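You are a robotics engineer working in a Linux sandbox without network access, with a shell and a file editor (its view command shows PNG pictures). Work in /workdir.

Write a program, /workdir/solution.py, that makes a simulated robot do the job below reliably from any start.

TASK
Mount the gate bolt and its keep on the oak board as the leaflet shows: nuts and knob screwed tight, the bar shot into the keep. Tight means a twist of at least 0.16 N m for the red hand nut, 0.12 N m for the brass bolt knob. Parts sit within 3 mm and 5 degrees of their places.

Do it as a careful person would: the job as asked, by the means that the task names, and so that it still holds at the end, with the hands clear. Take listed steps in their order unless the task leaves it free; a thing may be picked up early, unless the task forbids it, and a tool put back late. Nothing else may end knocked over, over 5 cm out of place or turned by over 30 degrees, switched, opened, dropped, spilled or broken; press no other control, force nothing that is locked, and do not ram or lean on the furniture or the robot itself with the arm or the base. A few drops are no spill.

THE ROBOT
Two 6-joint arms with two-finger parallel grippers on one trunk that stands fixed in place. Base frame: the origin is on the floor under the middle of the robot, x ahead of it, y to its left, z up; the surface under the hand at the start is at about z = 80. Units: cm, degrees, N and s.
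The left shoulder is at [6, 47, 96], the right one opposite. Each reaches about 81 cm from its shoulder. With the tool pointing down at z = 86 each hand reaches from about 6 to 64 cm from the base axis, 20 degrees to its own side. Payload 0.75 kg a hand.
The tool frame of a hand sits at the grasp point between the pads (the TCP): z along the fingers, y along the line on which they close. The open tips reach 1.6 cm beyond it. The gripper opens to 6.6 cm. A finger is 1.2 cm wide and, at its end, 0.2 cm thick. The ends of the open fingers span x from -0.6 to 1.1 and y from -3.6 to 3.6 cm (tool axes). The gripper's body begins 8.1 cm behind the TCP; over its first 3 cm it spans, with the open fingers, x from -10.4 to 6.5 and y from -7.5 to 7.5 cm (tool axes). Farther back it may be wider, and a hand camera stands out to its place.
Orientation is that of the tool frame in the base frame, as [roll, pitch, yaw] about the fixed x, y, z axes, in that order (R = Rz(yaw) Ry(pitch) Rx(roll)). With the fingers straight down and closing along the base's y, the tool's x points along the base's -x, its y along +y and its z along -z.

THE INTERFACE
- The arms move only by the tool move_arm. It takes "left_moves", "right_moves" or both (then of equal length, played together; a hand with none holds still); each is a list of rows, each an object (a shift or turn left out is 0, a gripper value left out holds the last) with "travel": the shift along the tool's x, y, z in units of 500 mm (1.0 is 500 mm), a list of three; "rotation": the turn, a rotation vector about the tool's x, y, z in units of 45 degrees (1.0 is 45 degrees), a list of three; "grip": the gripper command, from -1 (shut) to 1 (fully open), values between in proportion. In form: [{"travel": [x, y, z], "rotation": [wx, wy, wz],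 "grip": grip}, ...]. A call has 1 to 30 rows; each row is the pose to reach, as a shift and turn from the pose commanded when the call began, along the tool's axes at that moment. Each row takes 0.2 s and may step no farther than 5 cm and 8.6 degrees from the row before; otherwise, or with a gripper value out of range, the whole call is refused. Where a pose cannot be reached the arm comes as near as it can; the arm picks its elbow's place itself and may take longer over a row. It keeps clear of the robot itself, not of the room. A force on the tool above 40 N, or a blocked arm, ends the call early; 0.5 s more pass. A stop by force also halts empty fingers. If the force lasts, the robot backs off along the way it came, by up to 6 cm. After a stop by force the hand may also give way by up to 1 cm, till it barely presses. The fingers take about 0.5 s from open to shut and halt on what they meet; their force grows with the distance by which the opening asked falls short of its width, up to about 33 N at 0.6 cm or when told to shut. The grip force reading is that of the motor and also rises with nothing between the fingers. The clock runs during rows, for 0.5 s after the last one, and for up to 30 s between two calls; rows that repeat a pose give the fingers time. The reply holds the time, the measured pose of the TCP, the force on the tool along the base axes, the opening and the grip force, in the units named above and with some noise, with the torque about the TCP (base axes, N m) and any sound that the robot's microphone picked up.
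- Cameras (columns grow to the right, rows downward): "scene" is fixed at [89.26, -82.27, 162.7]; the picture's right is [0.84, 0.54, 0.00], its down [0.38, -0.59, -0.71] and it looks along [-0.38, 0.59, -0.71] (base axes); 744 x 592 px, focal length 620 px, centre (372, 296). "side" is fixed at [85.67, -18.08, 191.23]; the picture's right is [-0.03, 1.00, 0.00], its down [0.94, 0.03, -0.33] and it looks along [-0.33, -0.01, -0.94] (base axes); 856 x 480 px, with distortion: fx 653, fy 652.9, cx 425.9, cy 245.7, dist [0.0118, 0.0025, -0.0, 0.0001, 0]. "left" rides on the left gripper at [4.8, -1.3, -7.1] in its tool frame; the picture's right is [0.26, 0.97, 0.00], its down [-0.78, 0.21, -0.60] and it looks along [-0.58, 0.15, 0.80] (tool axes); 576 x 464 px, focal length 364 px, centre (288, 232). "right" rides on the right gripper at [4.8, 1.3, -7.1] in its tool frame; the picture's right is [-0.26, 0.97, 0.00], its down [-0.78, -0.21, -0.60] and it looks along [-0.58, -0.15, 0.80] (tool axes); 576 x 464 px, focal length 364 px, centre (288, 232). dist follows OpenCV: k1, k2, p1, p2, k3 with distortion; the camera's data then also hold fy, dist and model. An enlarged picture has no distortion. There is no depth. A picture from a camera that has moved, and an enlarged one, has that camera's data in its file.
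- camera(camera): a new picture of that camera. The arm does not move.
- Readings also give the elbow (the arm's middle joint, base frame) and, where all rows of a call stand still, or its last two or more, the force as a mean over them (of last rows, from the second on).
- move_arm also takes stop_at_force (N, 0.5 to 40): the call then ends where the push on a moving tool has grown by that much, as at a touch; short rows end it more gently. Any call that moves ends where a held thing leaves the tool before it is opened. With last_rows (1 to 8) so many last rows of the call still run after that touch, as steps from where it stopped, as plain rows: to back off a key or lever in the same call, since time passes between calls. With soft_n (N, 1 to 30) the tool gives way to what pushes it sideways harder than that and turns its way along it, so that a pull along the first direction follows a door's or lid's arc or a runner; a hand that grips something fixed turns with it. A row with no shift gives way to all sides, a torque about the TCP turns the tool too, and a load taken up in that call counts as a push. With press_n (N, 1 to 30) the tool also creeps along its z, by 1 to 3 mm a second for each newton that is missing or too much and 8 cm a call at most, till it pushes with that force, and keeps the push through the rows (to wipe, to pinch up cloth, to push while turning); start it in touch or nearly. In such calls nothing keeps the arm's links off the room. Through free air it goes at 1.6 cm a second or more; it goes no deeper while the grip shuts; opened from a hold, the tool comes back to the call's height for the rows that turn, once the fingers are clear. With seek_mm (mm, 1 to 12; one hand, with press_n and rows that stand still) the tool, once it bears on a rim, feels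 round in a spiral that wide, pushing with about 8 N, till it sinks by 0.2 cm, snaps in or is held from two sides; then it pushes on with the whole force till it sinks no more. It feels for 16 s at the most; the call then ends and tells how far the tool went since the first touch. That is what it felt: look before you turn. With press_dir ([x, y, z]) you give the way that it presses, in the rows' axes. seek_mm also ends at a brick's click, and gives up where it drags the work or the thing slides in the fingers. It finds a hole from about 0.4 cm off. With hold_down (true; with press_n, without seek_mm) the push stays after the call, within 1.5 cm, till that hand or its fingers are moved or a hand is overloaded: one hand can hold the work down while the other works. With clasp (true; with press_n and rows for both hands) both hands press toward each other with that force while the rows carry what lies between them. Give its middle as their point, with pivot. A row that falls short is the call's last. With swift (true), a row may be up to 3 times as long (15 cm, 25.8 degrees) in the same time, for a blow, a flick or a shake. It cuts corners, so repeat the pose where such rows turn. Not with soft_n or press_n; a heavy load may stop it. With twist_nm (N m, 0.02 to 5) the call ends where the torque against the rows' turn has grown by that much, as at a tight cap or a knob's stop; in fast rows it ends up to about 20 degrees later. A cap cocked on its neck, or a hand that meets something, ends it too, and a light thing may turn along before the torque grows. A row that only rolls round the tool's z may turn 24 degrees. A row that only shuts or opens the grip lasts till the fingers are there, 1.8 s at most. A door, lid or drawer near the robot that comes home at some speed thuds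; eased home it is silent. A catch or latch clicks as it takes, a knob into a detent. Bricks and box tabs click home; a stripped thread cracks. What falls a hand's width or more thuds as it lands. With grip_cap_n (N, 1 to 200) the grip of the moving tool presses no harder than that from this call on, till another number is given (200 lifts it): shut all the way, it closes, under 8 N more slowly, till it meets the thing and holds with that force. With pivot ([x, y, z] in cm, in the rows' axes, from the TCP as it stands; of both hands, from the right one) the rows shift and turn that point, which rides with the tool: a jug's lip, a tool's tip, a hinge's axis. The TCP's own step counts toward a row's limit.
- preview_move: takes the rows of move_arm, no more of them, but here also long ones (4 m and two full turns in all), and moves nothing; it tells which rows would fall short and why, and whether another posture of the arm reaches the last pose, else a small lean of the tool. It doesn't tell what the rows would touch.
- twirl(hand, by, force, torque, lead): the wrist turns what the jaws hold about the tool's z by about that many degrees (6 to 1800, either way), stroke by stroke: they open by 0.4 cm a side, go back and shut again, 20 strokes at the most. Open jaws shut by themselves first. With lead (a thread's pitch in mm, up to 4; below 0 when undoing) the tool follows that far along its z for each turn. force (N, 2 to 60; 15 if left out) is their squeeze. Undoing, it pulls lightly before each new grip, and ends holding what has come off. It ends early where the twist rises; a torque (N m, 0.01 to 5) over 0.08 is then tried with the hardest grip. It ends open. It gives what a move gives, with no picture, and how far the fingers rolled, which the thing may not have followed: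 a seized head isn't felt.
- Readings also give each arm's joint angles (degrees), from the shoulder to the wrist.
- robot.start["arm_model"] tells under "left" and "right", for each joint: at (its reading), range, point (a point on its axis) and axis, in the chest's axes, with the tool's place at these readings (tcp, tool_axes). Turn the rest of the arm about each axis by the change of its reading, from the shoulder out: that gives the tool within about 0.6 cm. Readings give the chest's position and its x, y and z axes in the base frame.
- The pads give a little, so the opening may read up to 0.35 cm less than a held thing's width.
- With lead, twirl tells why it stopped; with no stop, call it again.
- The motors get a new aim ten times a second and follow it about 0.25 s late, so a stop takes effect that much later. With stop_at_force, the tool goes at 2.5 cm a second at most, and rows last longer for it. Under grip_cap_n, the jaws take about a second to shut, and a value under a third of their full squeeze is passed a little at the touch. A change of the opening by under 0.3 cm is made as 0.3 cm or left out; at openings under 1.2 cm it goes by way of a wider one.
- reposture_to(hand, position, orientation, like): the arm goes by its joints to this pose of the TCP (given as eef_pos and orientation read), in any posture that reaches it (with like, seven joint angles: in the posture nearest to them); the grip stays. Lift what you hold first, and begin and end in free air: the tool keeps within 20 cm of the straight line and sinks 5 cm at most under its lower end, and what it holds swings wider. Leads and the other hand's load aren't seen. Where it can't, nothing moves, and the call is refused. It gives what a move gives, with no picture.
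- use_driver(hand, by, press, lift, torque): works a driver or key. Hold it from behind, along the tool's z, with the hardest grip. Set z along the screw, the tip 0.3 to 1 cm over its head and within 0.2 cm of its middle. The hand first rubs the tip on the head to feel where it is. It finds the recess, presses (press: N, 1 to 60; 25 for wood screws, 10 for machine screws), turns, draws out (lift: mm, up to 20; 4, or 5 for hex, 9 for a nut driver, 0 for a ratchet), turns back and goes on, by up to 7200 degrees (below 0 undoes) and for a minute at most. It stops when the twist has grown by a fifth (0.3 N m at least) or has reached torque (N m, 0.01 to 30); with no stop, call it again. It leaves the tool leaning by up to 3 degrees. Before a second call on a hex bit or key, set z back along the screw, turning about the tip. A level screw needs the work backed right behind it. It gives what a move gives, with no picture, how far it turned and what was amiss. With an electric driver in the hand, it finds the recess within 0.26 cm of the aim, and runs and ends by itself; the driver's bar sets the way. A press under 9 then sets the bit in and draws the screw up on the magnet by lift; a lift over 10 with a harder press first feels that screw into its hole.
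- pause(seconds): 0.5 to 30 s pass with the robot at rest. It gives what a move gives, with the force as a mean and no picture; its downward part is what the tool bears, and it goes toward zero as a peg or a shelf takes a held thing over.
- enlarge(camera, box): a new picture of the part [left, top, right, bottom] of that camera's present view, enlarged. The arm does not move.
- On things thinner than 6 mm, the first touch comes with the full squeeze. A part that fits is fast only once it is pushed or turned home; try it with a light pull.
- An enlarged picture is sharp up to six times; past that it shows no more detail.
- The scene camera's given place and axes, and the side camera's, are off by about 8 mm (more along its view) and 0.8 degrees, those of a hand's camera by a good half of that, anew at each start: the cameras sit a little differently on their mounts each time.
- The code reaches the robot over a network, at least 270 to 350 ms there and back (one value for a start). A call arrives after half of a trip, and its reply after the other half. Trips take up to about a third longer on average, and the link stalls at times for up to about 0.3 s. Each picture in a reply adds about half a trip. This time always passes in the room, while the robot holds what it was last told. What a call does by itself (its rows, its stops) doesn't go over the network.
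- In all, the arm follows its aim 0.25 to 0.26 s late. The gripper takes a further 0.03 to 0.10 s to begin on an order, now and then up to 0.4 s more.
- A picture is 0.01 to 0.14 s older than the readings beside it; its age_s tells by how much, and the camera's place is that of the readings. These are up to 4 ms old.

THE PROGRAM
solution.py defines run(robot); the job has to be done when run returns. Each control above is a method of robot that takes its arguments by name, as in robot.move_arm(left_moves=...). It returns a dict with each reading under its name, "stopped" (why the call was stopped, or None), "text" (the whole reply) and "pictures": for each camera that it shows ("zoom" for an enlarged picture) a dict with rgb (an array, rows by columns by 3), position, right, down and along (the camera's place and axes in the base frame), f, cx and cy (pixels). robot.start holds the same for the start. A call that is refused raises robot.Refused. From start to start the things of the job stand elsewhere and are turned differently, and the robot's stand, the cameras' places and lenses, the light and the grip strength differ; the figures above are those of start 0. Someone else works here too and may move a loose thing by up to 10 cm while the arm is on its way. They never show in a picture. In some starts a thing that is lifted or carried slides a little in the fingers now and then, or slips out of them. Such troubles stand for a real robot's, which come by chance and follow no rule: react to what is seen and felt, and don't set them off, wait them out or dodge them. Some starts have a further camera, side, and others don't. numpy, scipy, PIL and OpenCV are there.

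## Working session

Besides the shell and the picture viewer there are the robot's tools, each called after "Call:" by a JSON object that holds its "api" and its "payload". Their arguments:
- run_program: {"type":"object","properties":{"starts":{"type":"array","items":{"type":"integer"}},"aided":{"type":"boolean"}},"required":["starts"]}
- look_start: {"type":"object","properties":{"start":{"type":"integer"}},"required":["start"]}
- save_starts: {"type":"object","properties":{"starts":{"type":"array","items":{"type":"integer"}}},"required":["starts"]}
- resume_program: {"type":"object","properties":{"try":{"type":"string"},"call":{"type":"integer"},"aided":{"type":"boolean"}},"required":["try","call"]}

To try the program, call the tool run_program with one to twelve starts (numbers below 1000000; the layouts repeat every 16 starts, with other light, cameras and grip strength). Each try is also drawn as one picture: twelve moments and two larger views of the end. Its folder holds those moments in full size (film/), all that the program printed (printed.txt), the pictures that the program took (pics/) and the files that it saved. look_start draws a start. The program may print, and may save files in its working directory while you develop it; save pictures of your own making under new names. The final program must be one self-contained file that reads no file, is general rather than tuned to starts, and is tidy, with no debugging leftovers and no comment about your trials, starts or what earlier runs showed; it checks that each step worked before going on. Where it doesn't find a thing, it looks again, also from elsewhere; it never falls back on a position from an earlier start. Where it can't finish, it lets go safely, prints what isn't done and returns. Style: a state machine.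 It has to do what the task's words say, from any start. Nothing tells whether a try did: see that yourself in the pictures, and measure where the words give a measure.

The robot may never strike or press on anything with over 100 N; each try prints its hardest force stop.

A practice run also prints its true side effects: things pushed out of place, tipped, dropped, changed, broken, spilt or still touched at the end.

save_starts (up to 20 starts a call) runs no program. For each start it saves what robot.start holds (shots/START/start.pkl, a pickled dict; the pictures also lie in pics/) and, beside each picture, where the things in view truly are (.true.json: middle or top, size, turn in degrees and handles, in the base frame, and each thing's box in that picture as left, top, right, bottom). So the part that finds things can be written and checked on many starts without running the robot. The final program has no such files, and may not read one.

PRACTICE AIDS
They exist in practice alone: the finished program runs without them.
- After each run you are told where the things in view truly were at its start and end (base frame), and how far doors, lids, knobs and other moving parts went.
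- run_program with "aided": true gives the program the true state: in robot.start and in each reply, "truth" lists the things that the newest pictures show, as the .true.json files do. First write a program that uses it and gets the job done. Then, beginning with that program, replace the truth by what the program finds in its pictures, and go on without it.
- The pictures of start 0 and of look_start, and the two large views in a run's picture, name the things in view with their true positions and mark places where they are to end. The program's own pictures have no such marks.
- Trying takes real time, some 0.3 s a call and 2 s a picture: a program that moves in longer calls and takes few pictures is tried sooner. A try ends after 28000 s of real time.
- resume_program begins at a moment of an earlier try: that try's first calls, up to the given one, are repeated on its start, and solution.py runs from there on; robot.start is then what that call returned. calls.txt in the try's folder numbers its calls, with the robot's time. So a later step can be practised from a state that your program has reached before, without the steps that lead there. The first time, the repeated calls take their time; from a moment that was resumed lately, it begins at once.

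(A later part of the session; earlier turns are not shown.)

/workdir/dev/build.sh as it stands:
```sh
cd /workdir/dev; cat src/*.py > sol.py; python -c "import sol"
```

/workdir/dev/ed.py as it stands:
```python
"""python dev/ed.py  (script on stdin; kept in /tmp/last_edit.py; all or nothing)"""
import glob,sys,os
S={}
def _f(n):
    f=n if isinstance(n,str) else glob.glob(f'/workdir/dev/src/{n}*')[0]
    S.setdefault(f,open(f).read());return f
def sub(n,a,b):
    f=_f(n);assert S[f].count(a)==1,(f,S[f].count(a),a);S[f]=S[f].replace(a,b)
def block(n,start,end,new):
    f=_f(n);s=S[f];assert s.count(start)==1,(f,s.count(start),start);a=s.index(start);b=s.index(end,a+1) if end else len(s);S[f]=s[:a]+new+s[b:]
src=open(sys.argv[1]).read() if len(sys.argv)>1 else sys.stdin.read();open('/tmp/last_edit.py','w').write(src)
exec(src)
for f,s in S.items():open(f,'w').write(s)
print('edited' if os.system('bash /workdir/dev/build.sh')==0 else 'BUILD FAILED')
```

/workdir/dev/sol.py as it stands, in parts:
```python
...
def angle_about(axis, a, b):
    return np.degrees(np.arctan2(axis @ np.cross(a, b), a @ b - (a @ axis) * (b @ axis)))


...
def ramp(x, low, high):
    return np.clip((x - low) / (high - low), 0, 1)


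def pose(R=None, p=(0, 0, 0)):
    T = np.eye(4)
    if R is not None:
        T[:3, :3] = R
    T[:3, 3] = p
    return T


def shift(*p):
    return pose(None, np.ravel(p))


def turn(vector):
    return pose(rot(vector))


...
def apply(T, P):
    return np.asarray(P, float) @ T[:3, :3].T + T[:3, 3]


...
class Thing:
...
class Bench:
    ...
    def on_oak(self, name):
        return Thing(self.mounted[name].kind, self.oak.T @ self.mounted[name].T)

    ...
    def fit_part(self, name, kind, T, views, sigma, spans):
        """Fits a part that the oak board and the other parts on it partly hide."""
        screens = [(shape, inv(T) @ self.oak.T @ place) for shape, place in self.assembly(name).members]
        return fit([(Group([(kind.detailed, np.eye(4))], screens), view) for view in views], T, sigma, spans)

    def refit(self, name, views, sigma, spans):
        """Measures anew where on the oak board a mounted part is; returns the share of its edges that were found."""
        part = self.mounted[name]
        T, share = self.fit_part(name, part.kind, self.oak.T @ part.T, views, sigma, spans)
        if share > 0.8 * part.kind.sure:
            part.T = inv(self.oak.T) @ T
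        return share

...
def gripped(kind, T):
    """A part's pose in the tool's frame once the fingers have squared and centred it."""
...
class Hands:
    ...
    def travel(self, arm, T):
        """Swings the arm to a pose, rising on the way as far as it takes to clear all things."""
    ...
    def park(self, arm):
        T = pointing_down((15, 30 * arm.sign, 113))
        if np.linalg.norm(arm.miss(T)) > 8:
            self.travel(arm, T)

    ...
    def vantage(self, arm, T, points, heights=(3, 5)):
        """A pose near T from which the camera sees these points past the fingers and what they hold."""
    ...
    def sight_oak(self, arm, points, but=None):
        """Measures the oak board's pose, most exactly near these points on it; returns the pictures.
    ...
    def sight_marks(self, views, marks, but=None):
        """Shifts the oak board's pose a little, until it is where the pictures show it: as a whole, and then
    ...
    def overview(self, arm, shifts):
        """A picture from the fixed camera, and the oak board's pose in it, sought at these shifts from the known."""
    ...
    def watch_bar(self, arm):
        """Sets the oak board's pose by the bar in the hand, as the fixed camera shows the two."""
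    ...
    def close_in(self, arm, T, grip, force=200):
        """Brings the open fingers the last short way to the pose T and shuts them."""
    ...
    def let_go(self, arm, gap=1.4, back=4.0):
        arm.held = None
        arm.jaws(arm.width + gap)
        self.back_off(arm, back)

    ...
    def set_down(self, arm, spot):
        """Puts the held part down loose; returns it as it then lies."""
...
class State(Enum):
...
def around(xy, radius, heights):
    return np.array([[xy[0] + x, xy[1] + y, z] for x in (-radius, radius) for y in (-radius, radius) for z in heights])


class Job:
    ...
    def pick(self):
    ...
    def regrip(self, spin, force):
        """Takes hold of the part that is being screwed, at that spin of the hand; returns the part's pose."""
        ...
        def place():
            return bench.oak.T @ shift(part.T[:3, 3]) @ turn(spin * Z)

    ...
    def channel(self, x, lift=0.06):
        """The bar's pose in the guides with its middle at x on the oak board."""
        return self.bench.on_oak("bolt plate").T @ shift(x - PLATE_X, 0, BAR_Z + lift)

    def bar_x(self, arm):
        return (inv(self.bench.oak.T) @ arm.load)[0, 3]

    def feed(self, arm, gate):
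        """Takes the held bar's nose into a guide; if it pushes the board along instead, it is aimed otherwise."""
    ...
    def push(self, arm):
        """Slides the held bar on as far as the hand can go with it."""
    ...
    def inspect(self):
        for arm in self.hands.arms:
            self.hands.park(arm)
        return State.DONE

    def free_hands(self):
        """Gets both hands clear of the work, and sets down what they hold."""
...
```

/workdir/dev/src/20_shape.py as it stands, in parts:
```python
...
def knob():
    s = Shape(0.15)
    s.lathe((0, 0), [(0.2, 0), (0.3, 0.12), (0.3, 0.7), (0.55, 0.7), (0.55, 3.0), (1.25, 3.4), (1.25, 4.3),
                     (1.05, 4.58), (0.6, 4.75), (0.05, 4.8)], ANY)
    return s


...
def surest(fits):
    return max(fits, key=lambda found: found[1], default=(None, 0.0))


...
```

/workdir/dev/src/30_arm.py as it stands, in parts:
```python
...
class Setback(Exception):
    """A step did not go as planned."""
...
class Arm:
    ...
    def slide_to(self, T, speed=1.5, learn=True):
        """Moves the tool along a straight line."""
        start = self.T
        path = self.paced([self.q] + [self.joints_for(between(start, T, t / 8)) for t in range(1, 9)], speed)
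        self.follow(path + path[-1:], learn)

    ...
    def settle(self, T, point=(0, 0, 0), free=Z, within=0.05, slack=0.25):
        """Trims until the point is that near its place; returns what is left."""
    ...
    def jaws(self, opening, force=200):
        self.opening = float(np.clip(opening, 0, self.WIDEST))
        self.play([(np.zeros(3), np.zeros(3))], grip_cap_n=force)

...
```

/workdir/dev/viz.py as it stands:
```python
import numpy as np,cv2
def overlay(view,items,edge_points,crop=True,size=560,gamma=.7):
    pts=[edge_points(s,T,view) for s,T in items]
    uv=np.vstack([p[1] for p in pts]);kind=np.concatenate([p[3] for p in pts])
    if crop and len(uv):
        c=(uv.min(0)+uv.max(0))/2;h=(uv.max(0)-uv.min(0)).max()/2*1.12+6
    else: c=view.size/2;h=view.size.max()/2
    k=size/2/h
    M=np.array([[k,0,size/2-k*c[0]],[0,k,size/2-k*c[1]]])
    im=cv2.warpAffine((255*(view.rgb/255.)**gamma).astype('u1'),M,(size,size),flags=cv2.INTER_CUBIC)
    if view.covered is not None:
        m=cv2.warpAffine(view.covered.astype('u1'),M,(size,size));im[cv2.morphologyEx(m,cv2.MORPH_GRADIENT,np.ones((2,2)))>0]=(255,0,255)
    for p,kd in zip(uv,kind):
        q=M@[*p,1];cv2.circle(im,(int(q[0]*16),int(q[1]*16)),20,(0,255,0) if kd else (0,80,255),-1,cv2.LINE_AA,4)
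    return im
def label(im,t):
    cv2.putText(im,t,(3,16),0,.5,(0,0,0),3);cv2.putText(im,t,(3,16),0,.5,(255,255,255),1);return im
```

```bash
cd /workdir; sed -n 1,75p dev/src/10_geo.py; cat dev/dev.py
```

```text
import contextlib
import functools
import itertools
from dataclasses import dataclass, replace
from enum import Enum, auto

import cv2
import numpy as np
from scipy.spatial.transform import Rotation

TABLE = 80.0
X, Y, Z = np.eye(3)


# ---------------------------------------------------------------- poses and pictures (cm, degrees)

def rot(vector):
    return cv2.Rodrigues(np.radians(np.asarray(vector, float)))[0]


def rotvec(R):
    return np.degrees(Rotation.from_matrix(R).as_rotvec())


def unit(v):
    return v / (np.linalg.norm(v, axis=-1, keepdims=True) + 1e-12)


def angle(a, b):
    return np.degrees(np.arccos(np.clip(unit(a) @ unit(b), -1, 1)))


def angle_about(axis, a, b):
    return np.degrees(np.arctan2(axis @ np.cross(a, b), a @ b - (a @ axis) * (b @ axis)))


def swing(a, b):
    """The least turn that takes the direction a to b."""
    axis = np.cross(a, b)
    return rot(unit(axis if np.linalg.norm(axis) > 1e-6 else np.cross(a, [0.6, 0.8, 0.01])) * angle(a, b))


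def wrapped(degrees):
    return (degrees + 180) % 360 - 180


def ramp(x, low, high):
    return np.clip((x - low) / (high - low), 0, 1)


def pose(R=None, p=(0, 0, 0)):
    T = np.eye(4)
    if R is not None:
        T[:3, :3] = R
    T[:3, 3] = p
    return T


def shift(*p):
    return pose(None, np.ravel(p))


def turn(vector):
    return pose(rot(vector))


def inv(T):
    return pose(T[:3, :3].T, -T[:3, :3].T @ T[:3, 3])


def apply(T, P):
    return np.asarray(P, float) @ T[:3, :3].T + T[:3, 3]


def nudged(T, x):
"""development wrapper: trace, overlays, snapshots"""
import sys,os,pickle,time,traceback,io
sys.path.insert(0,'/workdir/dev')
import cv2;cv2.setNumThreads(1)
import sol,numpy as np
from sol import *
from viz import overlay,label
np.set_printoptions(precision=2,suppress=True,linewidth=200)
class G:n=0;clock=0;job=None;truth=None;fits=[];f=None;ov=0
def log(*a):G.f.write(f'[{G.n} {G.clock:.0f}s] '+' '.join(str(x) for x in a)+'\n');G.f.flush()
class Rob:
    def __init__(s,robot):s.robot=robot;s.start=robot.start;s.Refused=robot.Refused;s.calls=open('moves.txt','w')
    def __getattr__(s,name):
        def call(**kw):
            try:r=getattr(s.robot,name)(**kw)
            except s.Refused as e:log('REFUSED',e);raise
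            G.n+=1;G.clock=r.get('clock',G.clock)
            if r.get('truth'):G.truth=r['truth']
            if r.get('stopped'):log('STOP',r['stopped'])
            if name=='move_arm':
                sd='left' if 'left_moves' in kw else 'right';t=r['text']
                s.calls.write(f"{G.n} {G.clock} {sd[0]} rows{len(kw[sd+'_moves'])} p{r[sd+'_eef_pos']} F{r[sd+'_ft_force']} M{r[sd+'_moment']} w{r[sd+'_grip_width']} f{r[sd+'_finger_force']}\n");s.calls.flush()
                for l in t.split('\n'):
                    if any(w in l.lower() for w in('sound','heard','thud','crack','click','short','itself')):log('TEXT',l[:200])
            return r
        return call
REG={}
for k in (OAK,TRAY,LEAFLET,PLATE,KEEP,BAR,NUT,KNOB):REG['k'+k.name]=k
for s in STEPS:REG['s'+s.name]=s
def snap(job):
    ids={id(v):k for k,v in REG.items()}
    class P(pickle.Pickler):
        def persistent_id(s,o):
            if isinstance(o,Rob):return 'robot'
            if isinstance(o,np.ndarray) and o.ndim==3 and o.dtype=='u1':return 'rgb'
            return ids.get(id(o))
    for a in job.hands.arms:a.reply={k:v for k,v in a.reply.items() if k not in('pictures','truth')}
    import gzip
    with gzip.open(f'snap/{G.n}.pkl.gz','wb',1) as f:P(f).dump(job)
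def unsnap(path,robot):
    import gzip
    class U(pickle.Unpickler):
        def persistent_load(s,k):return robot if k=='robot' else None if k=='rgb' else REG[k]
    return U(gzip.open(path,'rb')).load()
FIT=sol.fit
def fit_(sights,T,*a,**k):
    r=FIT(sights,T,*a,**k)
    if G.fits is not None:G.fits.append((sights,r,T))
    return r
sol.fit=fit_
def show(name,best=False):
    if not G.fits:return ''
    sights,(T,share),T0=max(G.fits,key=lambda f:f[1][1]) if best else G.fits[-1]
    try:
        im=np.hstack([overlay(v,[(s,T)],edge_points,crop=False,size=480) for s,v in sights[-2:]])
        cv2.imwrite(f'ov/{G.n:04d}_{name}.jpg',label(im,f'{G.n} {name} {share:.2f}')[...,::-1],[1,82])
    except Exception as e:log('ov fail',e)
    d=inv(T0)@T
    return f'share {share:.2f} d{d[:3,3]} {rotvec(d[:3,:3])}'
def wrap(owner,name,after,fits=False):
    f=getattr(owner,name)
    def g(*a,**k):
        if fits:G.fits=[]
        r='FAIL'
        try:r=f(*a,**k);return r
        finally:
            try:log(name,after(a,k,r))
            except Exception as e:log(name,'log fail',repr(e))
            if fits:G.fits=None
    setattr(owner,name,g)
def brief(T):return f'{T[:3,3]} z{T[:3,2]} yaw{angle_about(Z,X,T[:3,0]):.1f}'
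SO=Hands.sight_oak
def sight_oak_(h,arm,points,but=None,*a,**k):
    T0=h.bench.oak.T;v=SO(h,arm,points,but,*a,**k)
    if G.job.state not in(State.SCREW,) or G.job.strokes<1:
        os.makedirs('dump',exist_ok=True)
        pickle.dump(dict(T0=T0,T=h.bench.oak.T,points=points,but=but,state=G.job.state.name,step=G.job.step.name,mounted={n:(t.kind.name,t.T) for n,t in h.bench.mounted.items()},
            views=[(cv2.imencode('.jpg',x.rgb,[1,96])[1],x.T,x.f,x.c,np.packbits(x.covered)) for x in v]),open(f'dump/{G.n}.pkl','wb'))
    return v
Hands.sight_oak=sight_oak_
wrap(Hands,'align_scene',lambda a,k,r:show('scene',True)+f' {sorted(round(float(f[1][1]),2) for f in G.fits)}',True)
def watch_log(a,k,r):
    F=G.fits;G.fits=F[:2];s=show('sceneoak',True);G.fits=F[2:];return s+' | '+show('scenebar',True)+f' {[round(float(f[1][1]),2) for f in G.fits]} rel '+brief(inv(a[0].bench.oak.T)@a[1].load)
wrap(Hands,'watch_bar',watch_log,True)
wrap(Hands,'is_fast',lambda a,k,r:f'{r}')
wrap(Hands,'sight_move',lambda a,k,r:f'{r} of {a[3]} shares {[round(float(f[1][1]),2) for f in G.fits]}'+show('move',True)[:0],True)
wrap(Hands,'is_down',lambda a,k,r:f'{r} {difference(a[1].load,a[2])}')
wrap(Job,'feed',lambda a,k,r:f'{r} gate {a[2]:.2f} x {a[0].bar_x(a[1]):.2f}')
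wrap(Hands,'sight_oak',lambda a,k,r:show('oak',True)+' '+brief(a[0].bench.oak.T),True)
wrap(Hands,'sight_marks',lambda a,k,r:' | '.join(f'{f[1][1]:.2f} {(inv(f[2])@f[1][0]@shift(np.mean(a[2],0)))[:2,3]-np.mean(a[2],0)[:2]} {rotvec((inv(f[2])@f[1][0])[:3,:3])[2]:.2f}' for f in G.fits)+show('marks',True)[:0],True)
wrap(Hands,'sight_held',lambda a,k,r:show('held',True)+f' w{a[1].width} nominal {a[1].held.T[:3,3]}',True)
wrap(Hands,'grasp',lambda a,k,r:show('grasp')+f' w{a[1].width}',True)
wrap(Bench,'refit',lambda a,k,r:a[1]+' '+show('refit')+' '+brief(a[0].mounted[a[1]].T),True)
wrap(Hands,'close_in',lambda a,k,r:f'miss {a[1].miss(a[2],PAD)} w{a[1].width}')
wrap(Hands,'wind',lambda a,k,r:f'{r} {a[3]:.0f} twist {a[1].twist:.3f} q5 {a[1].q[5]:.0f}')
wrap(Hands,'lower',lambda a,k,r:f'{r} part-goal {difference(a[1].T@a[1].held.T,a[2])} entry {a[3]}')
wrap(Hands,'travel',lambda a,k,r:f'{a[1].side} to {a[2][:3,3]} lean {angle(a[2][:3,2],-Z):.0f} miss {a[1].miss(a[2])[:3]} q {a[1].q.round()}')
wrap(Arm,'settle',lambda a,k,r:f'{r}' if r=='FAIL' else f'{r:.3f} miss {a[0].miss(a[1],a[2])}')
wrap(Planner,'fetch',lambda a,k,r:r and f'{r.arm.side} {r.grip.use} cost {r.cost:.1f} thing {brief(r.thing.T)} spot {None if r.spot is None else r.spot[:3,3]}')
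def bench_log(a,k,r):
    B=a[0];return f'missed {[m.name for m in r]} oak {B.oak and brief(B.oak.T)} '+' '.join(f'\n      {t.kind.name} {brief(t.T)}' for t in B.loose)
wrap(Bench,'survey',bench_log)
wrap(sol,'measure_joints',lambda a,k,r:f'{r} {[x.offsets for x in a[0]]}')
FOL=Arm.follow
def follow_(a,path,learn=True,**k):
    q0=a.q;r=FOL(a,path,learn,**k)
    with open('lead.txt','a') as f:f.write(' '.join(f'{x:.4f}' for x in np.r_[G.n,a.sign,learn and not r,a.held.kind.weight if a.held else 0,a.aim-a.read,a.heading,path[-1]-q0,path[-1]-a.q,a.chain.slopes(a.q)[2],a.q,len(path)])+'\n')
    return r
Arm.follow=follow_
IDF=sol.identify
def identify_(kind,poses,views):
    if len(views)>1:return IDF(kind,poses,views)
    T,share=IDF(kind,poses,views);G.fits=[([(kind.shape,views[0])],(T,share),poses[0])];log('identify',kind.name,show('first'));G.fits=None;return T,share
sol.identify=identify_
def runner(resume=None,until=None,prepare=None,limit=3000):
    def run(robot):
        G.f=open('trace.txt','w');G.fits=None;os.makedirs('snap',exist_ok=True);os.makedirs('ov',exist_ok=True);R=Rob(robot)
        if resume:G.n=resume[1];job=unsnap(f'/workdir/runs/{resume[0]}/snap/{resume[1]}.pkl.gz',R)
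        else:job=Job(R)
        G.job=job
        for a in job.hands.arms:
            if resume:a.astray=True
        if resume and not hasattr(job.hands,'scene'):job.hands.robot=R;job.hands.scene=View(R.camera(camera='scene')['pictures']['scene'])
        if prepare:prepare(job,R)
        P=print
        def pr(*a):
            log('PRINT',*a)
            if not str(a[0]).endswith(': done'):P(f'[{G.n}]',*a)
        sol.print=pr
        try:
            while job.state is not State.DONE and G.clock<limit:
                if until and until(job):break
                log('=====',job.state.name,job.step.name,f'cpu {time.process_time():.0f}')
                if G.n and job.state not in(State.SCREW,):snap(job)
                job.advance()
        except Exception:log(traceback.format_exc());P(traceback.format_exc()[-700:])
        P(f'end {G.clock:.0f}s todo {len(job.todo)}')
    return run
```

```bash
cd /workdir; for s in 32 39; do grep -h "travel" runs/030_start$s/trace.txt | sed 's/.*miss \[\([^]]*\)\].*/\1/' | awk '{printf "%.1f ", $3}'; echo; done; grep -n "STOP" runs/030_start32/trace.txt | cut -c1-150 | head; sed -n 1,12p runs/035_start32/moves.txt; sed -n 75,100p dev/src/10_geo.py
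```

```text
-0.2 -0.1 0.2 0.4 0.2 -0.2 0.3 -0.3 -0.1 -0.2 0.3 0.6 0.3 -0.3 0.1 -0.2 -0.3 -0.1 -0.3 -0.2 0.6 0.2 -0.3 0.8 -0.6 -0.3 0.1 0.5 -0.4 0.4 -0.2 0.3 -0.1 -0.2 0.3 0.3 -0.3 0.5 -0.2 -0.2 0.1 0.3 -0.3 1.1 -0.3 -0.1 0.1 3.8 -0.1 -0.1 0.3 0.7 0.6 -0.2 0.4 -0.1 -0.3 -0.3 -0.3 -0.1 0.2 0.2 0.1 -0.3 0.1 -0.2 -0.3 -0.0 -0.2 0.0 1.0 3.8 
-0.1 -0.0 0.3 0.5 0.3 -0.3 0.1 0.0 -0.3 -0.2 0.4 0.7 0.2 -0.3 0.1 -0.3 0.1 -0.3 -0.2 -0.1 0.3 0.6 -0.1 0.0 0.5 0.2 -0.2 0.4 -0.0 -0.3 0.4 -0.2 -0.1 0.2 0.3 0.0 -0.3 0.0 -0.3 -0.2 -0.3 -0.1 0.1 0.9 -0.2 -0.1 0.1 -0.3 -0.4 0.7 0.4 -0.4 0.2 -0.0 -0.1 -0.1 0.6 -0.5 1.2 -0.0 -0.2 0.3 0.6 0.6 -0.3 0.3 -0.0 -0.3 0.2 -0.4 -0.3 0.1 0.3 0.0 -0.4 -0.1 -0.6 -0.3 -0.3 -0.1 0.2 0.9 -0.2 0.7 -0.0 0.3 0.5 0.5 -0.2 0.5 0.2 -0.4 -0.0 -0.4 -0.4 0.4 0.4 0.1 -0.3 0.1 -0.3 -0.1 -0.1 -0.1 0.0 0.9 0.7 0.0 1.0 -0.0 0.0 -0.2 0.3 0.5 -0.2 1.3 -0.2 0.1 -0.1 -0.3 -0.4 0.2 0.4 0.6 -0.3 0.2 -0.4 -0.5 -0.3 -0.4 -0.1 0.4 0.5 0.2 -0.3 0.0 -0.3 -0.3 -0.2 -0.2 0.0 1.0 -0.3 1.0 -0.5 -0.1 
227:[369 814s] STOP stopped in row 10 (right hand): the torque grew by the amount asked; the commanded pose is now the measured one
313:[513 1140s] STOP stopped in row 3 (right hand): the torque grew by the amount asked; the commanded pose is now the measured one
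543 1191.1 l rows19 p[32.32, -6.0, 89.5] F[-6.9, 12.0, -1.9] M[0.13, 0.16, -0.07] w1.26 f33.4
546 1197.0 l rows12 p[39.59, 3.94, 89.06] F[10.9, -11.1, -5.4] M[0.13, 0.0, -0.06] w1.26 f32.9
548 1199.8 l rows7 p[39.78, 3.87, 85.98] F[1.6, -1.2, 2.1] M[0.19, 0.11, -0.1] w1.26 f33.8
551 1204.9 l rows5 p[39.61, 3.05, 85.95] F[-8.5, 9.8, -2.1] M[-0.12, -0.09, 0.11] w1.26 f33.0
553 1207.6 l rows4 p[39.42, 2.75, 86.04] F[-7.8, 8.1, -1.9] M[0.11, -0.12, -0.01] w1.26 f33.0
554 1210.6 l rows11 p[39.31, 1.37, 85.95] F[-8.4, 10.0, -1.2] M[-0.16, -0.15, 0.11] w1.26 f32.9
556 1214.3 l rows9 p[39.34, -0.6, 85.97] F[-9.0, 10.7, -1.2] M[-0.16, -0.11, 0.07] w1.26 f33.0
558 1217.9 l rows8 p[39.33, -2.41, 86.03] F[-9.0, 11.9, -2.3] M[-0.19, -0.09, 0.06] w1.26 f33.1
560 1221.6 l rows9 p[39.36, -4.62, 86.09] F[-8.0, 11.0, -0.1] M[-0.14, -0.01, 0.05] w1.26 f32.9
562 1225.4 l rows9 p[39.39, -6.58, 86.12] F[-11.2, 15.9, 0.3] M[-0.16, 0.01, 0.07] w1.26 f33.5
564 1227.7 l rows1 p[39.34, -6.68, 86.05] F[-4.4, 6.0, 0.5] M[0.0, -0.14, 0.02] w2.65 f0.0
565 1229.7 l rows6 p[39.22, -5.19, 89.15] F[11.9, -16.5, -2.2] M[-0.22, -0.14, 0.09] w2.65 f0.0
def nudged(T, x):
    return T @ pose(rot(x[3:]), x[:3])


def difference(A, B):
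    """The shift and the turn from pose B to pose A, along the base axes."""
    return np.r_[A[:3, 3] - B[:3, 3], rotvec(A[:3, :3] @ B[:3, :3].T)]


def between(A, B, t):
    d = difference(B, A) * t
    return pose(rot(d[3:]) @ A[:3, :3], A[:3, 3] + d[:3])


def squared_up(columns):
    u, _, v = np.linalg.svd(np.stack(columns, 1))
    return u @ v


DOWN = turn(180 * Y)


def pointing_down(p, yaw=0.0):
    """A tool pose with the fingers down; at yaw 0 the hand's camera looks away from the robot."""
    return pose(rot(yaw * Z), p) @ DOWN
```

```bash
cd /workdir; grep -n -B3 -A4 "travel.*3\.[78][0-9]*\]" runs/030_start32/trace.txt | cut -c1-200 | head -40; awk '$1>=569 && $1<=582' runs/035_start32/moves.txt
```

```text
329-[538 1182s] grasp share 0.69 d[ 0.   -0.04 -0.26] [-0.   -1.09  0.14] w1.26
330-[540 1184s] sight_held share 0.81 d[-0.14 -0.02  0.44] [ 0.08 -1.08 -0.14] w1.26 nominal [-1.1   0.02  1.73]
331-[540 1184s] ===== INSERT bar cpu 79
332:[540 1184s] travel left to [39.82  0.85 88.1 ] lean 22 miss [-10.55 -23.2    3.82] q [ 21.  30.  92.  21.  48. -67.]
333-[540 1184s] PRINT bar, insert: the left arm cannot reach that far
334-[540 1184s] ===== RECOVER bar cpu 79
335-[544 1192s] travel left to [53.57 26.6  84.85] lean 22 miss [ 0.13  0.15 -0.12] q [ 16.  33.  86.  24.  52. -73.]
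336-[545 1192s] sight_held share 0.78 d[-0. -0. -0.] [-0.02  0.06  0.05] w1.26 nominal [-1.1   0.02  1.73]
--
369-[599 1311s] grasp share 0.78 d[-0.01  0.26  1.06] [-0.    0.53 -0.15] w1.26
370-[601 1313s] sight_held share 0.79 d[-0.11 -0.04 -0.1 ] [-0.03 -0.93  0.82] w1.26 nominal [-1.12  0.04  1.74]
371-[601 1313s] ===== INSERT bar cpu 104
372:[601 1313s] travel left to [39.74  0.73 88.28] lean 20 miss [-13.93 -25.46   3.84] q [ 17.  35.  83.  20.  54. -69.]
373-[601 1313s] PRINT bar, insert: the left arm cannot reach that far
569 1241.4 r rows18 p[39.11, -2.69, 88.0] F[-7.2, -8.2, 0.1] M[-0.2, 0.09, 0.01] w6.6 f0.1
572 1245.3 r rows1 p[39.22, -2.48, 87.95] F[0.4, 0.6, 1.4] M[-0.12, 0.0, 0.02] w3.2 f0.1
573 1247.2 r rows5 p[39.3, -2.15, 86.0] F[-3.1, -4.7, 1.3] M[-0.18, 0.06, 0.02] w3.2 f0.0
574 1248.8 r rows4 p[39.64, -1.88, 86.32] F[10.3, 11.8, -2.1] M[-0.2, 0.07, 0.04] w3.2 f0.1
575 1250.4 r rows4 p[39.67, -1.86, 86.55] F[8.9, 11.3, -2.5] M[-0.06, -0.05, 0.01] w3.2 f0.1
576 1252.3 r rows5 p[39.55, -1.89, 85.97] F[1.1, 1.5, 3.5] M[-0.13, 0.16, 0.02] w3.2 f0.0
577 1254.0 r rows4 p[39.53, -1.9, 85.92] F[-1.4, -1.9, 1.4] M[-0.08, 0.16, -0.02] w3.2 f0.1
578 1255.2 r rows1 p[39.47, -1.9, 85.79] F[-0.6, -1.2, 4.3] M[-0.2, 0.1, 0.01] w1.26 f33.1
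580 1259.5 r rows4 p[39.58, -1.99, 85.75] F[-7.5, -9.0, -1.8] M[0.33, -0.09, 0.04] w1.26 f33.3
582 1262.2 r rows4 p[39.51, -2.02, 85.69] F[5.7, 6.6, 4.0] M[-0.41, -0.02, 0.17] w1.26 f32.8
```

```bash
cd /workdir; python dev/ed.py <<'E'
sub(10,'''def squared_up(columns):''','''def flat(T, like):
    """The pose T with the height and the tilt of another."""
    D = inv(like) @ T
    return like @ pose(rot(angle_about(Z, X, D[:3, 0]) * Z), D[:3, 3] * [1, 1, 0])


def squared_up(columns):''')
sub(70,'''            raise Setback("the fixed camera does not show the oak board")
        return view, T''','''            raise Setback("the fixed camera does not show the oak board")
        return view, flat(T, oak.T)''')
block(70,'    def watch_bar(self, arm):','    def close_in(','''    def watch_bar(self, arm):
        """Sets the oak board's pose by the bar in the hand, as the fixed camera shows the two."""
        oak, sigma = self.bench.oak, (0.2, 0.3, 0.01, 0.01, 0.01, 0.5)
        view, seen = self.overview(arm, ((0, 0), (1.2, 0)))
        oak.T = seen
        T, share = surest(self.bench.fit_part("bar", BAR, arm.load @ shift(aside * Y), [view], sigma, CLOSE_SPANS[1:])
                          for aside in (0, -0.4, 0.4))
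        if share > 0.45:
            oak.T = flat(arm.load @ inv(flat(T, arm.load)) @ seen, seen)
        if (inv(oak.T) @ arm.load)[0, 3] > GATES[0] + 0.9:  # the guide holds the two in line
            oak.T = oak.T @ shift(0, -apply(inv(arm.load) @ oak.T, [REAR_GUIDE + 1, 0, BAR_Z])[1], 0)
        self.scene.T = oak.T @ inv(seen) @ self.scene.T

''')
block(80,'    def channel(self, x, lift=0.06):','    def bar_x(','''    def channel(self, x):
        """The bar's pose in the guides with its middle at x on the oak board. Once through the rear guide its
        nose is kept down on the plate, where it cannot miss the next one's height."""
        through = ramp(x, GATES[0] + 2, GATES[1] - 2)
        nose = self.bench.on_oak("bolt plate").T @ shift(x + 8.5 - PLATE_X, 0, BAR_Z + 0.08 * (1 - through))
        return nose @ turn(0.8 * through * Y) @ shift(-8.5, 0, 0)

''')
block(80,'    def feed(self, arm, gate):','    def push(','''    def feed(self, arm, gate):
        """Takes the held bar's nose into a guide; if it pushes the board along instead, it is aimed otherwise."""
        nose = apply(arm.held.T, 8.5 * X)
        first = gate == GATES[0]
        aims = [shift(aside) for aside in (0 * Y, 0 * Y, 0.25 * Z, 0.25 * Y, -0.25 * Y, -0.25 * Z)] if first else [
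            turn(tilt) for tilt in (0 * Y, 0.8 * Y, 0.5 * Y + 1.6 * Z, 0.5 * Y - 1.6 * Z)]
        for aim in aims:
            arm.slide_to(self.channel(gate - 0.6) @ aim @ inv(arm.held.T), 0.5, learn=first)
            self.hands.watch_bar(arm)
            T, along = self.channel(gate - 0.3) @ aim @ inv(arm.held.T), self.bench.oak.T[:3, 0]
            arm.settle(T, nose, along, 0.06 if first else 0.12, 0.25)
            arm.slide_to(shift(1.4 * along) @ T, 0.2, learn=False)
            self.hands.watch_bar(arm)
            if self.bar_x(arm) > gate + 0.7:
                return
        arm.slide_to(self.channel(gate - 1.5) @ inv(arm.held.T), 0.5)
        raise Setback("the bar does not go into the guide")

''')
sub(80,'''GATES[GATES + 0.6 > self.bar_x(arm)]''','''GATES[GATES + 0.7 > self.bar_x(arm)]''')
sub(80,'''            return np.vstack([around((REAR_GUIDE + 0.5, 0), 1.0, (SHEET, GUIDE_TOP)), around((REAR_GUIDE + 1, 0), 3, [0])])
''','''            guide = around((REAR_GUIDE + 0.5, 0), 1.0, (SHEET, GUIDE_TOP))
            return np.vstack([guide, around((REAR_GUIDE + 1, 0), 3, [0])])
''')
sub(80,'''            T = bench.on_oak("bar").T
            arm.jaws(grip.opening)
            if grip.width:
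                hands.close_in(arm, T @ grip.T, grip)
                arm.held, arm.grip = Thing(BAR, inv(arm.T) @ T), grip
''','''            T = bench.on_oak("bar").T
            arm.jaws(grip.opening)
            if grip.width:
                hands.close_in(arm, T @ grip.T, grip)
                T = flat(T, bench.oak.T @ shift(0, 0, BAR_Z)) if bar.T[0, 3] > REAR_GUIDE else T
                arm.held, arm.grip = Thing(BAR, gripped(BAR, inv(arm.T) @ T)), grip
''')
sub(80,'''                arm.slide_to(self.channel(min(BAR_X, max(bar.T[0, 3], GATES[2]) + 1.8) + slack, 0) @ grip.T, 0.25)
''','''                way = min(BAR_X, max(bar.T[0, 3], GATES[2]) + 1.8) - bar.T[0, 3]
                arm.slide_to(T @ shift(slack + way, 0, 0) @ grip.T, 0.25)
''')
sub(80,'''            raise Setback(f"the {step.kind.name} is not on its thread")
''','''            raise Setback(f"the {step.kind.name} is not on its thread")
        if step.kind is KNOB:
            bench.mounted["bar"].T = shift(part.T[0, 3], 0, BAR_Z)
''')
block(80,'    def inspect(self):','    def free_hands(','''    def inspect(self):
        """Looks the finished work over, and goes back to what is not in its place."""
        arm, bench, hands = self.arm, self.bench, self.hands
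        self.inspections += 1
        points = np.vstack([thing.corners for thing in bench.mounted.values()])
        T = bench.oak.T @ shift(0, 0, 6) @ turn(np.mean(self.arc(arm)) * Z) @ DOWN
        arm.jaws(arm.WIDEST)
        hands.travel(arm, hands.vantage(arm, T, apply(bench.oak.T, points), (3, 6)))
        views = hands.sight_oak(arm, points, "bar")
        hands.sight_marks(views, points, "bar")
        for step in STEPS:
            sigma = (0.4, 0.05, 0.05, 0.1, 0.5, 0.5) if step.kind is BAR else (0.15, 0.15, 0.15, 0.5, 0.5, 0.5)
            if bench.refit(step.name, views, sigma, CLOSE_SPANS) < 0.8 * step.kind.sure:
                print(f"{step.name}: not plainly seen in the last look")
        off = bench.mounted["bar"].T[0, 3] - BAR_X
        if abs(off) > 0.15 and self.inspections < 5:
            return State.SLIDE
        if abs(off) > 0.3:
            print(f"not done: the bar is {abs(off):.1f} cm from its place")
        for arm in hands.arms:
            hands.park(arm)
        return State.DONE

    def slide(self):
        """Moves the bar to its place by its knob."""
        arm, bench = self.arm, self.bench
        off = bench.mounted["bar"].T[0, 3] - BAR_X
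        self.regrip(np.mean(self.arc(arm)), self.RUNNING_GRIP)
        goal = shift(-off * bench.oak.T[:3, 0]) @ arm.T
        arm.slide_to(goal, 0.2, learn=False)
        arm.settle(goal, PAD, within=0.06)
        for name in ("bar", "knob"):
            bench.mounted[name].T = shift(-off, 0, 0) @ bench.mounted[name].T
        self.hands.let_go(arm)
        return State.INSPECT

''')
sub(80,'''    INSPECT = auto()
''','''    INSPECT = auto()
    SLIDE = auto()
''')
sub(80,'''                self.hands.set_down(arm, pick.spot)
''','''                self.hands.set_down(arm, pick.spot if pick else self.choice.thing.T)
''')
E
cat solution.py
```

```text
edited
import sys;sys.path.insert(0,'/workdir/dev')
from dev import *
def prep(job,R):job.state=State.INSERT;job.setbacks=0
run=runner(resume=('030_start32',540),until=lambda job:job.setbacks>=1, prepare=prep,limit=2600)
```

```bash
cd /workdir; python dev/ed.py <<'E'
sub(80,'''        self.free_hands()
        return State.SURVEY
''','''        self.free_hands()
        self.todo = [step for step in STEPS if step in self.todo or step.name not in self.bench.mounted]
        return State.SURVEY
''')
E
```

```text
edited
```

Call:
{"api": "resume_program", "payload": {"try": "030_start32", "call": 540}}

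```text
start 32: the program ran to its end; ended at 1715 s after 249 calls; force stops 0; side effects: none; picture: runs/036_start32/film.png
truly, at the start (base frame, cm): bolt plate middle [40.2, 26.5, 82.7], turned -90.0 degrees; bolt keep middle [30.4, 26.0, 81.9], turned 18.0 degrees; square steel bar middle [50.3, 22.1, 80.6], turned -74.0 degrees; red hand nut middle [32.4, 15.9, 82.3], turned 136.0 degrees; red hand nut middle [37.8, -1.9, 81.4], turned -179.0 degrees; red hand nut middle [43.6, 11.9, 82.3], turned 64.0 degrees; brass bolt knob middle [50.4, 9.4, 81.2], turned 22.0 degrees; oak sample board middle [40.0, -15.0, 82.4], turned -90.0 degrees; gate bolt parts board middle [37.2, 17.5, 80.9], turned -90.0 degrees; twenty-two millimetre spanner middle [53.8, -3.9, 80.4], turned -88.0 degrees; blue padlock shackle middle [62.5, 22.5, 80.6], slid to 0.95 (shut 0.0, open 0.9); blue padlock middle [66.3, 24.2, 80.9], turned -65.0 degrees; small padlock shackle middle [69.6, -13.2, 85.2], slid to 0.8 (shut 0.0, open 0.8); twenty-four millimetre spanner middle [54.6, -31.5, 80.5], turned 91.0 degrees; blue padlock key middle [68.2, 25.1, 80.9], turned -65.0 degrees; small padlock middle [69.6, -13.2, 81.6], turned 145.0 degrees
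truly, at the end (base frame, cm): bolt plate middle [39.7, -14.0, 84.6], turned 91.0 degrees; bolt keep middle [39.8, -22.7, 84.6], turned -90.0 degrees; square steel bar middle [39.7, -16.2, 84.5], turned -90.0 degrees; red hand nut middle [37.7, -22.8, 85.3], turned -93.0 degrees; red hand nut middle [41.6, -13.0, 85.3], turned 66.0 degrees; red hand nut middle [37.6, -15.1, 85.3], turned -91.0 degrees; brass bolt knob middle [39.7, -16.2, 86.9], turned 84.0 degrees; gate bolt leaflet middle [37.7, -52.7, 93.3], turned -93.0 degrees; gate bolt parts board middle [37.2, 17.5, 80.9], turned -90.0 degrees; oak sample board middle [39.7, -16.0, 82.4], turned -89.0 degrees
truly, parts that move: blue padlock shackle slides from 0 (shut) to 9 (open) mm: 9.5 at the start, 9.5 to 9.5 on the way, 9.5 at the end; small padlock shackle slides from 0 (shut) to 8 (open) mm: 8 at the start, 8 to 8 on the way, 8 at the end; big padlock shackle slides from 0 (shut) to 11 (open) mm: 10.5 at the start, 10.5 to 10.5 on the way, 10.5 at the end
end 1715s todo 0
```

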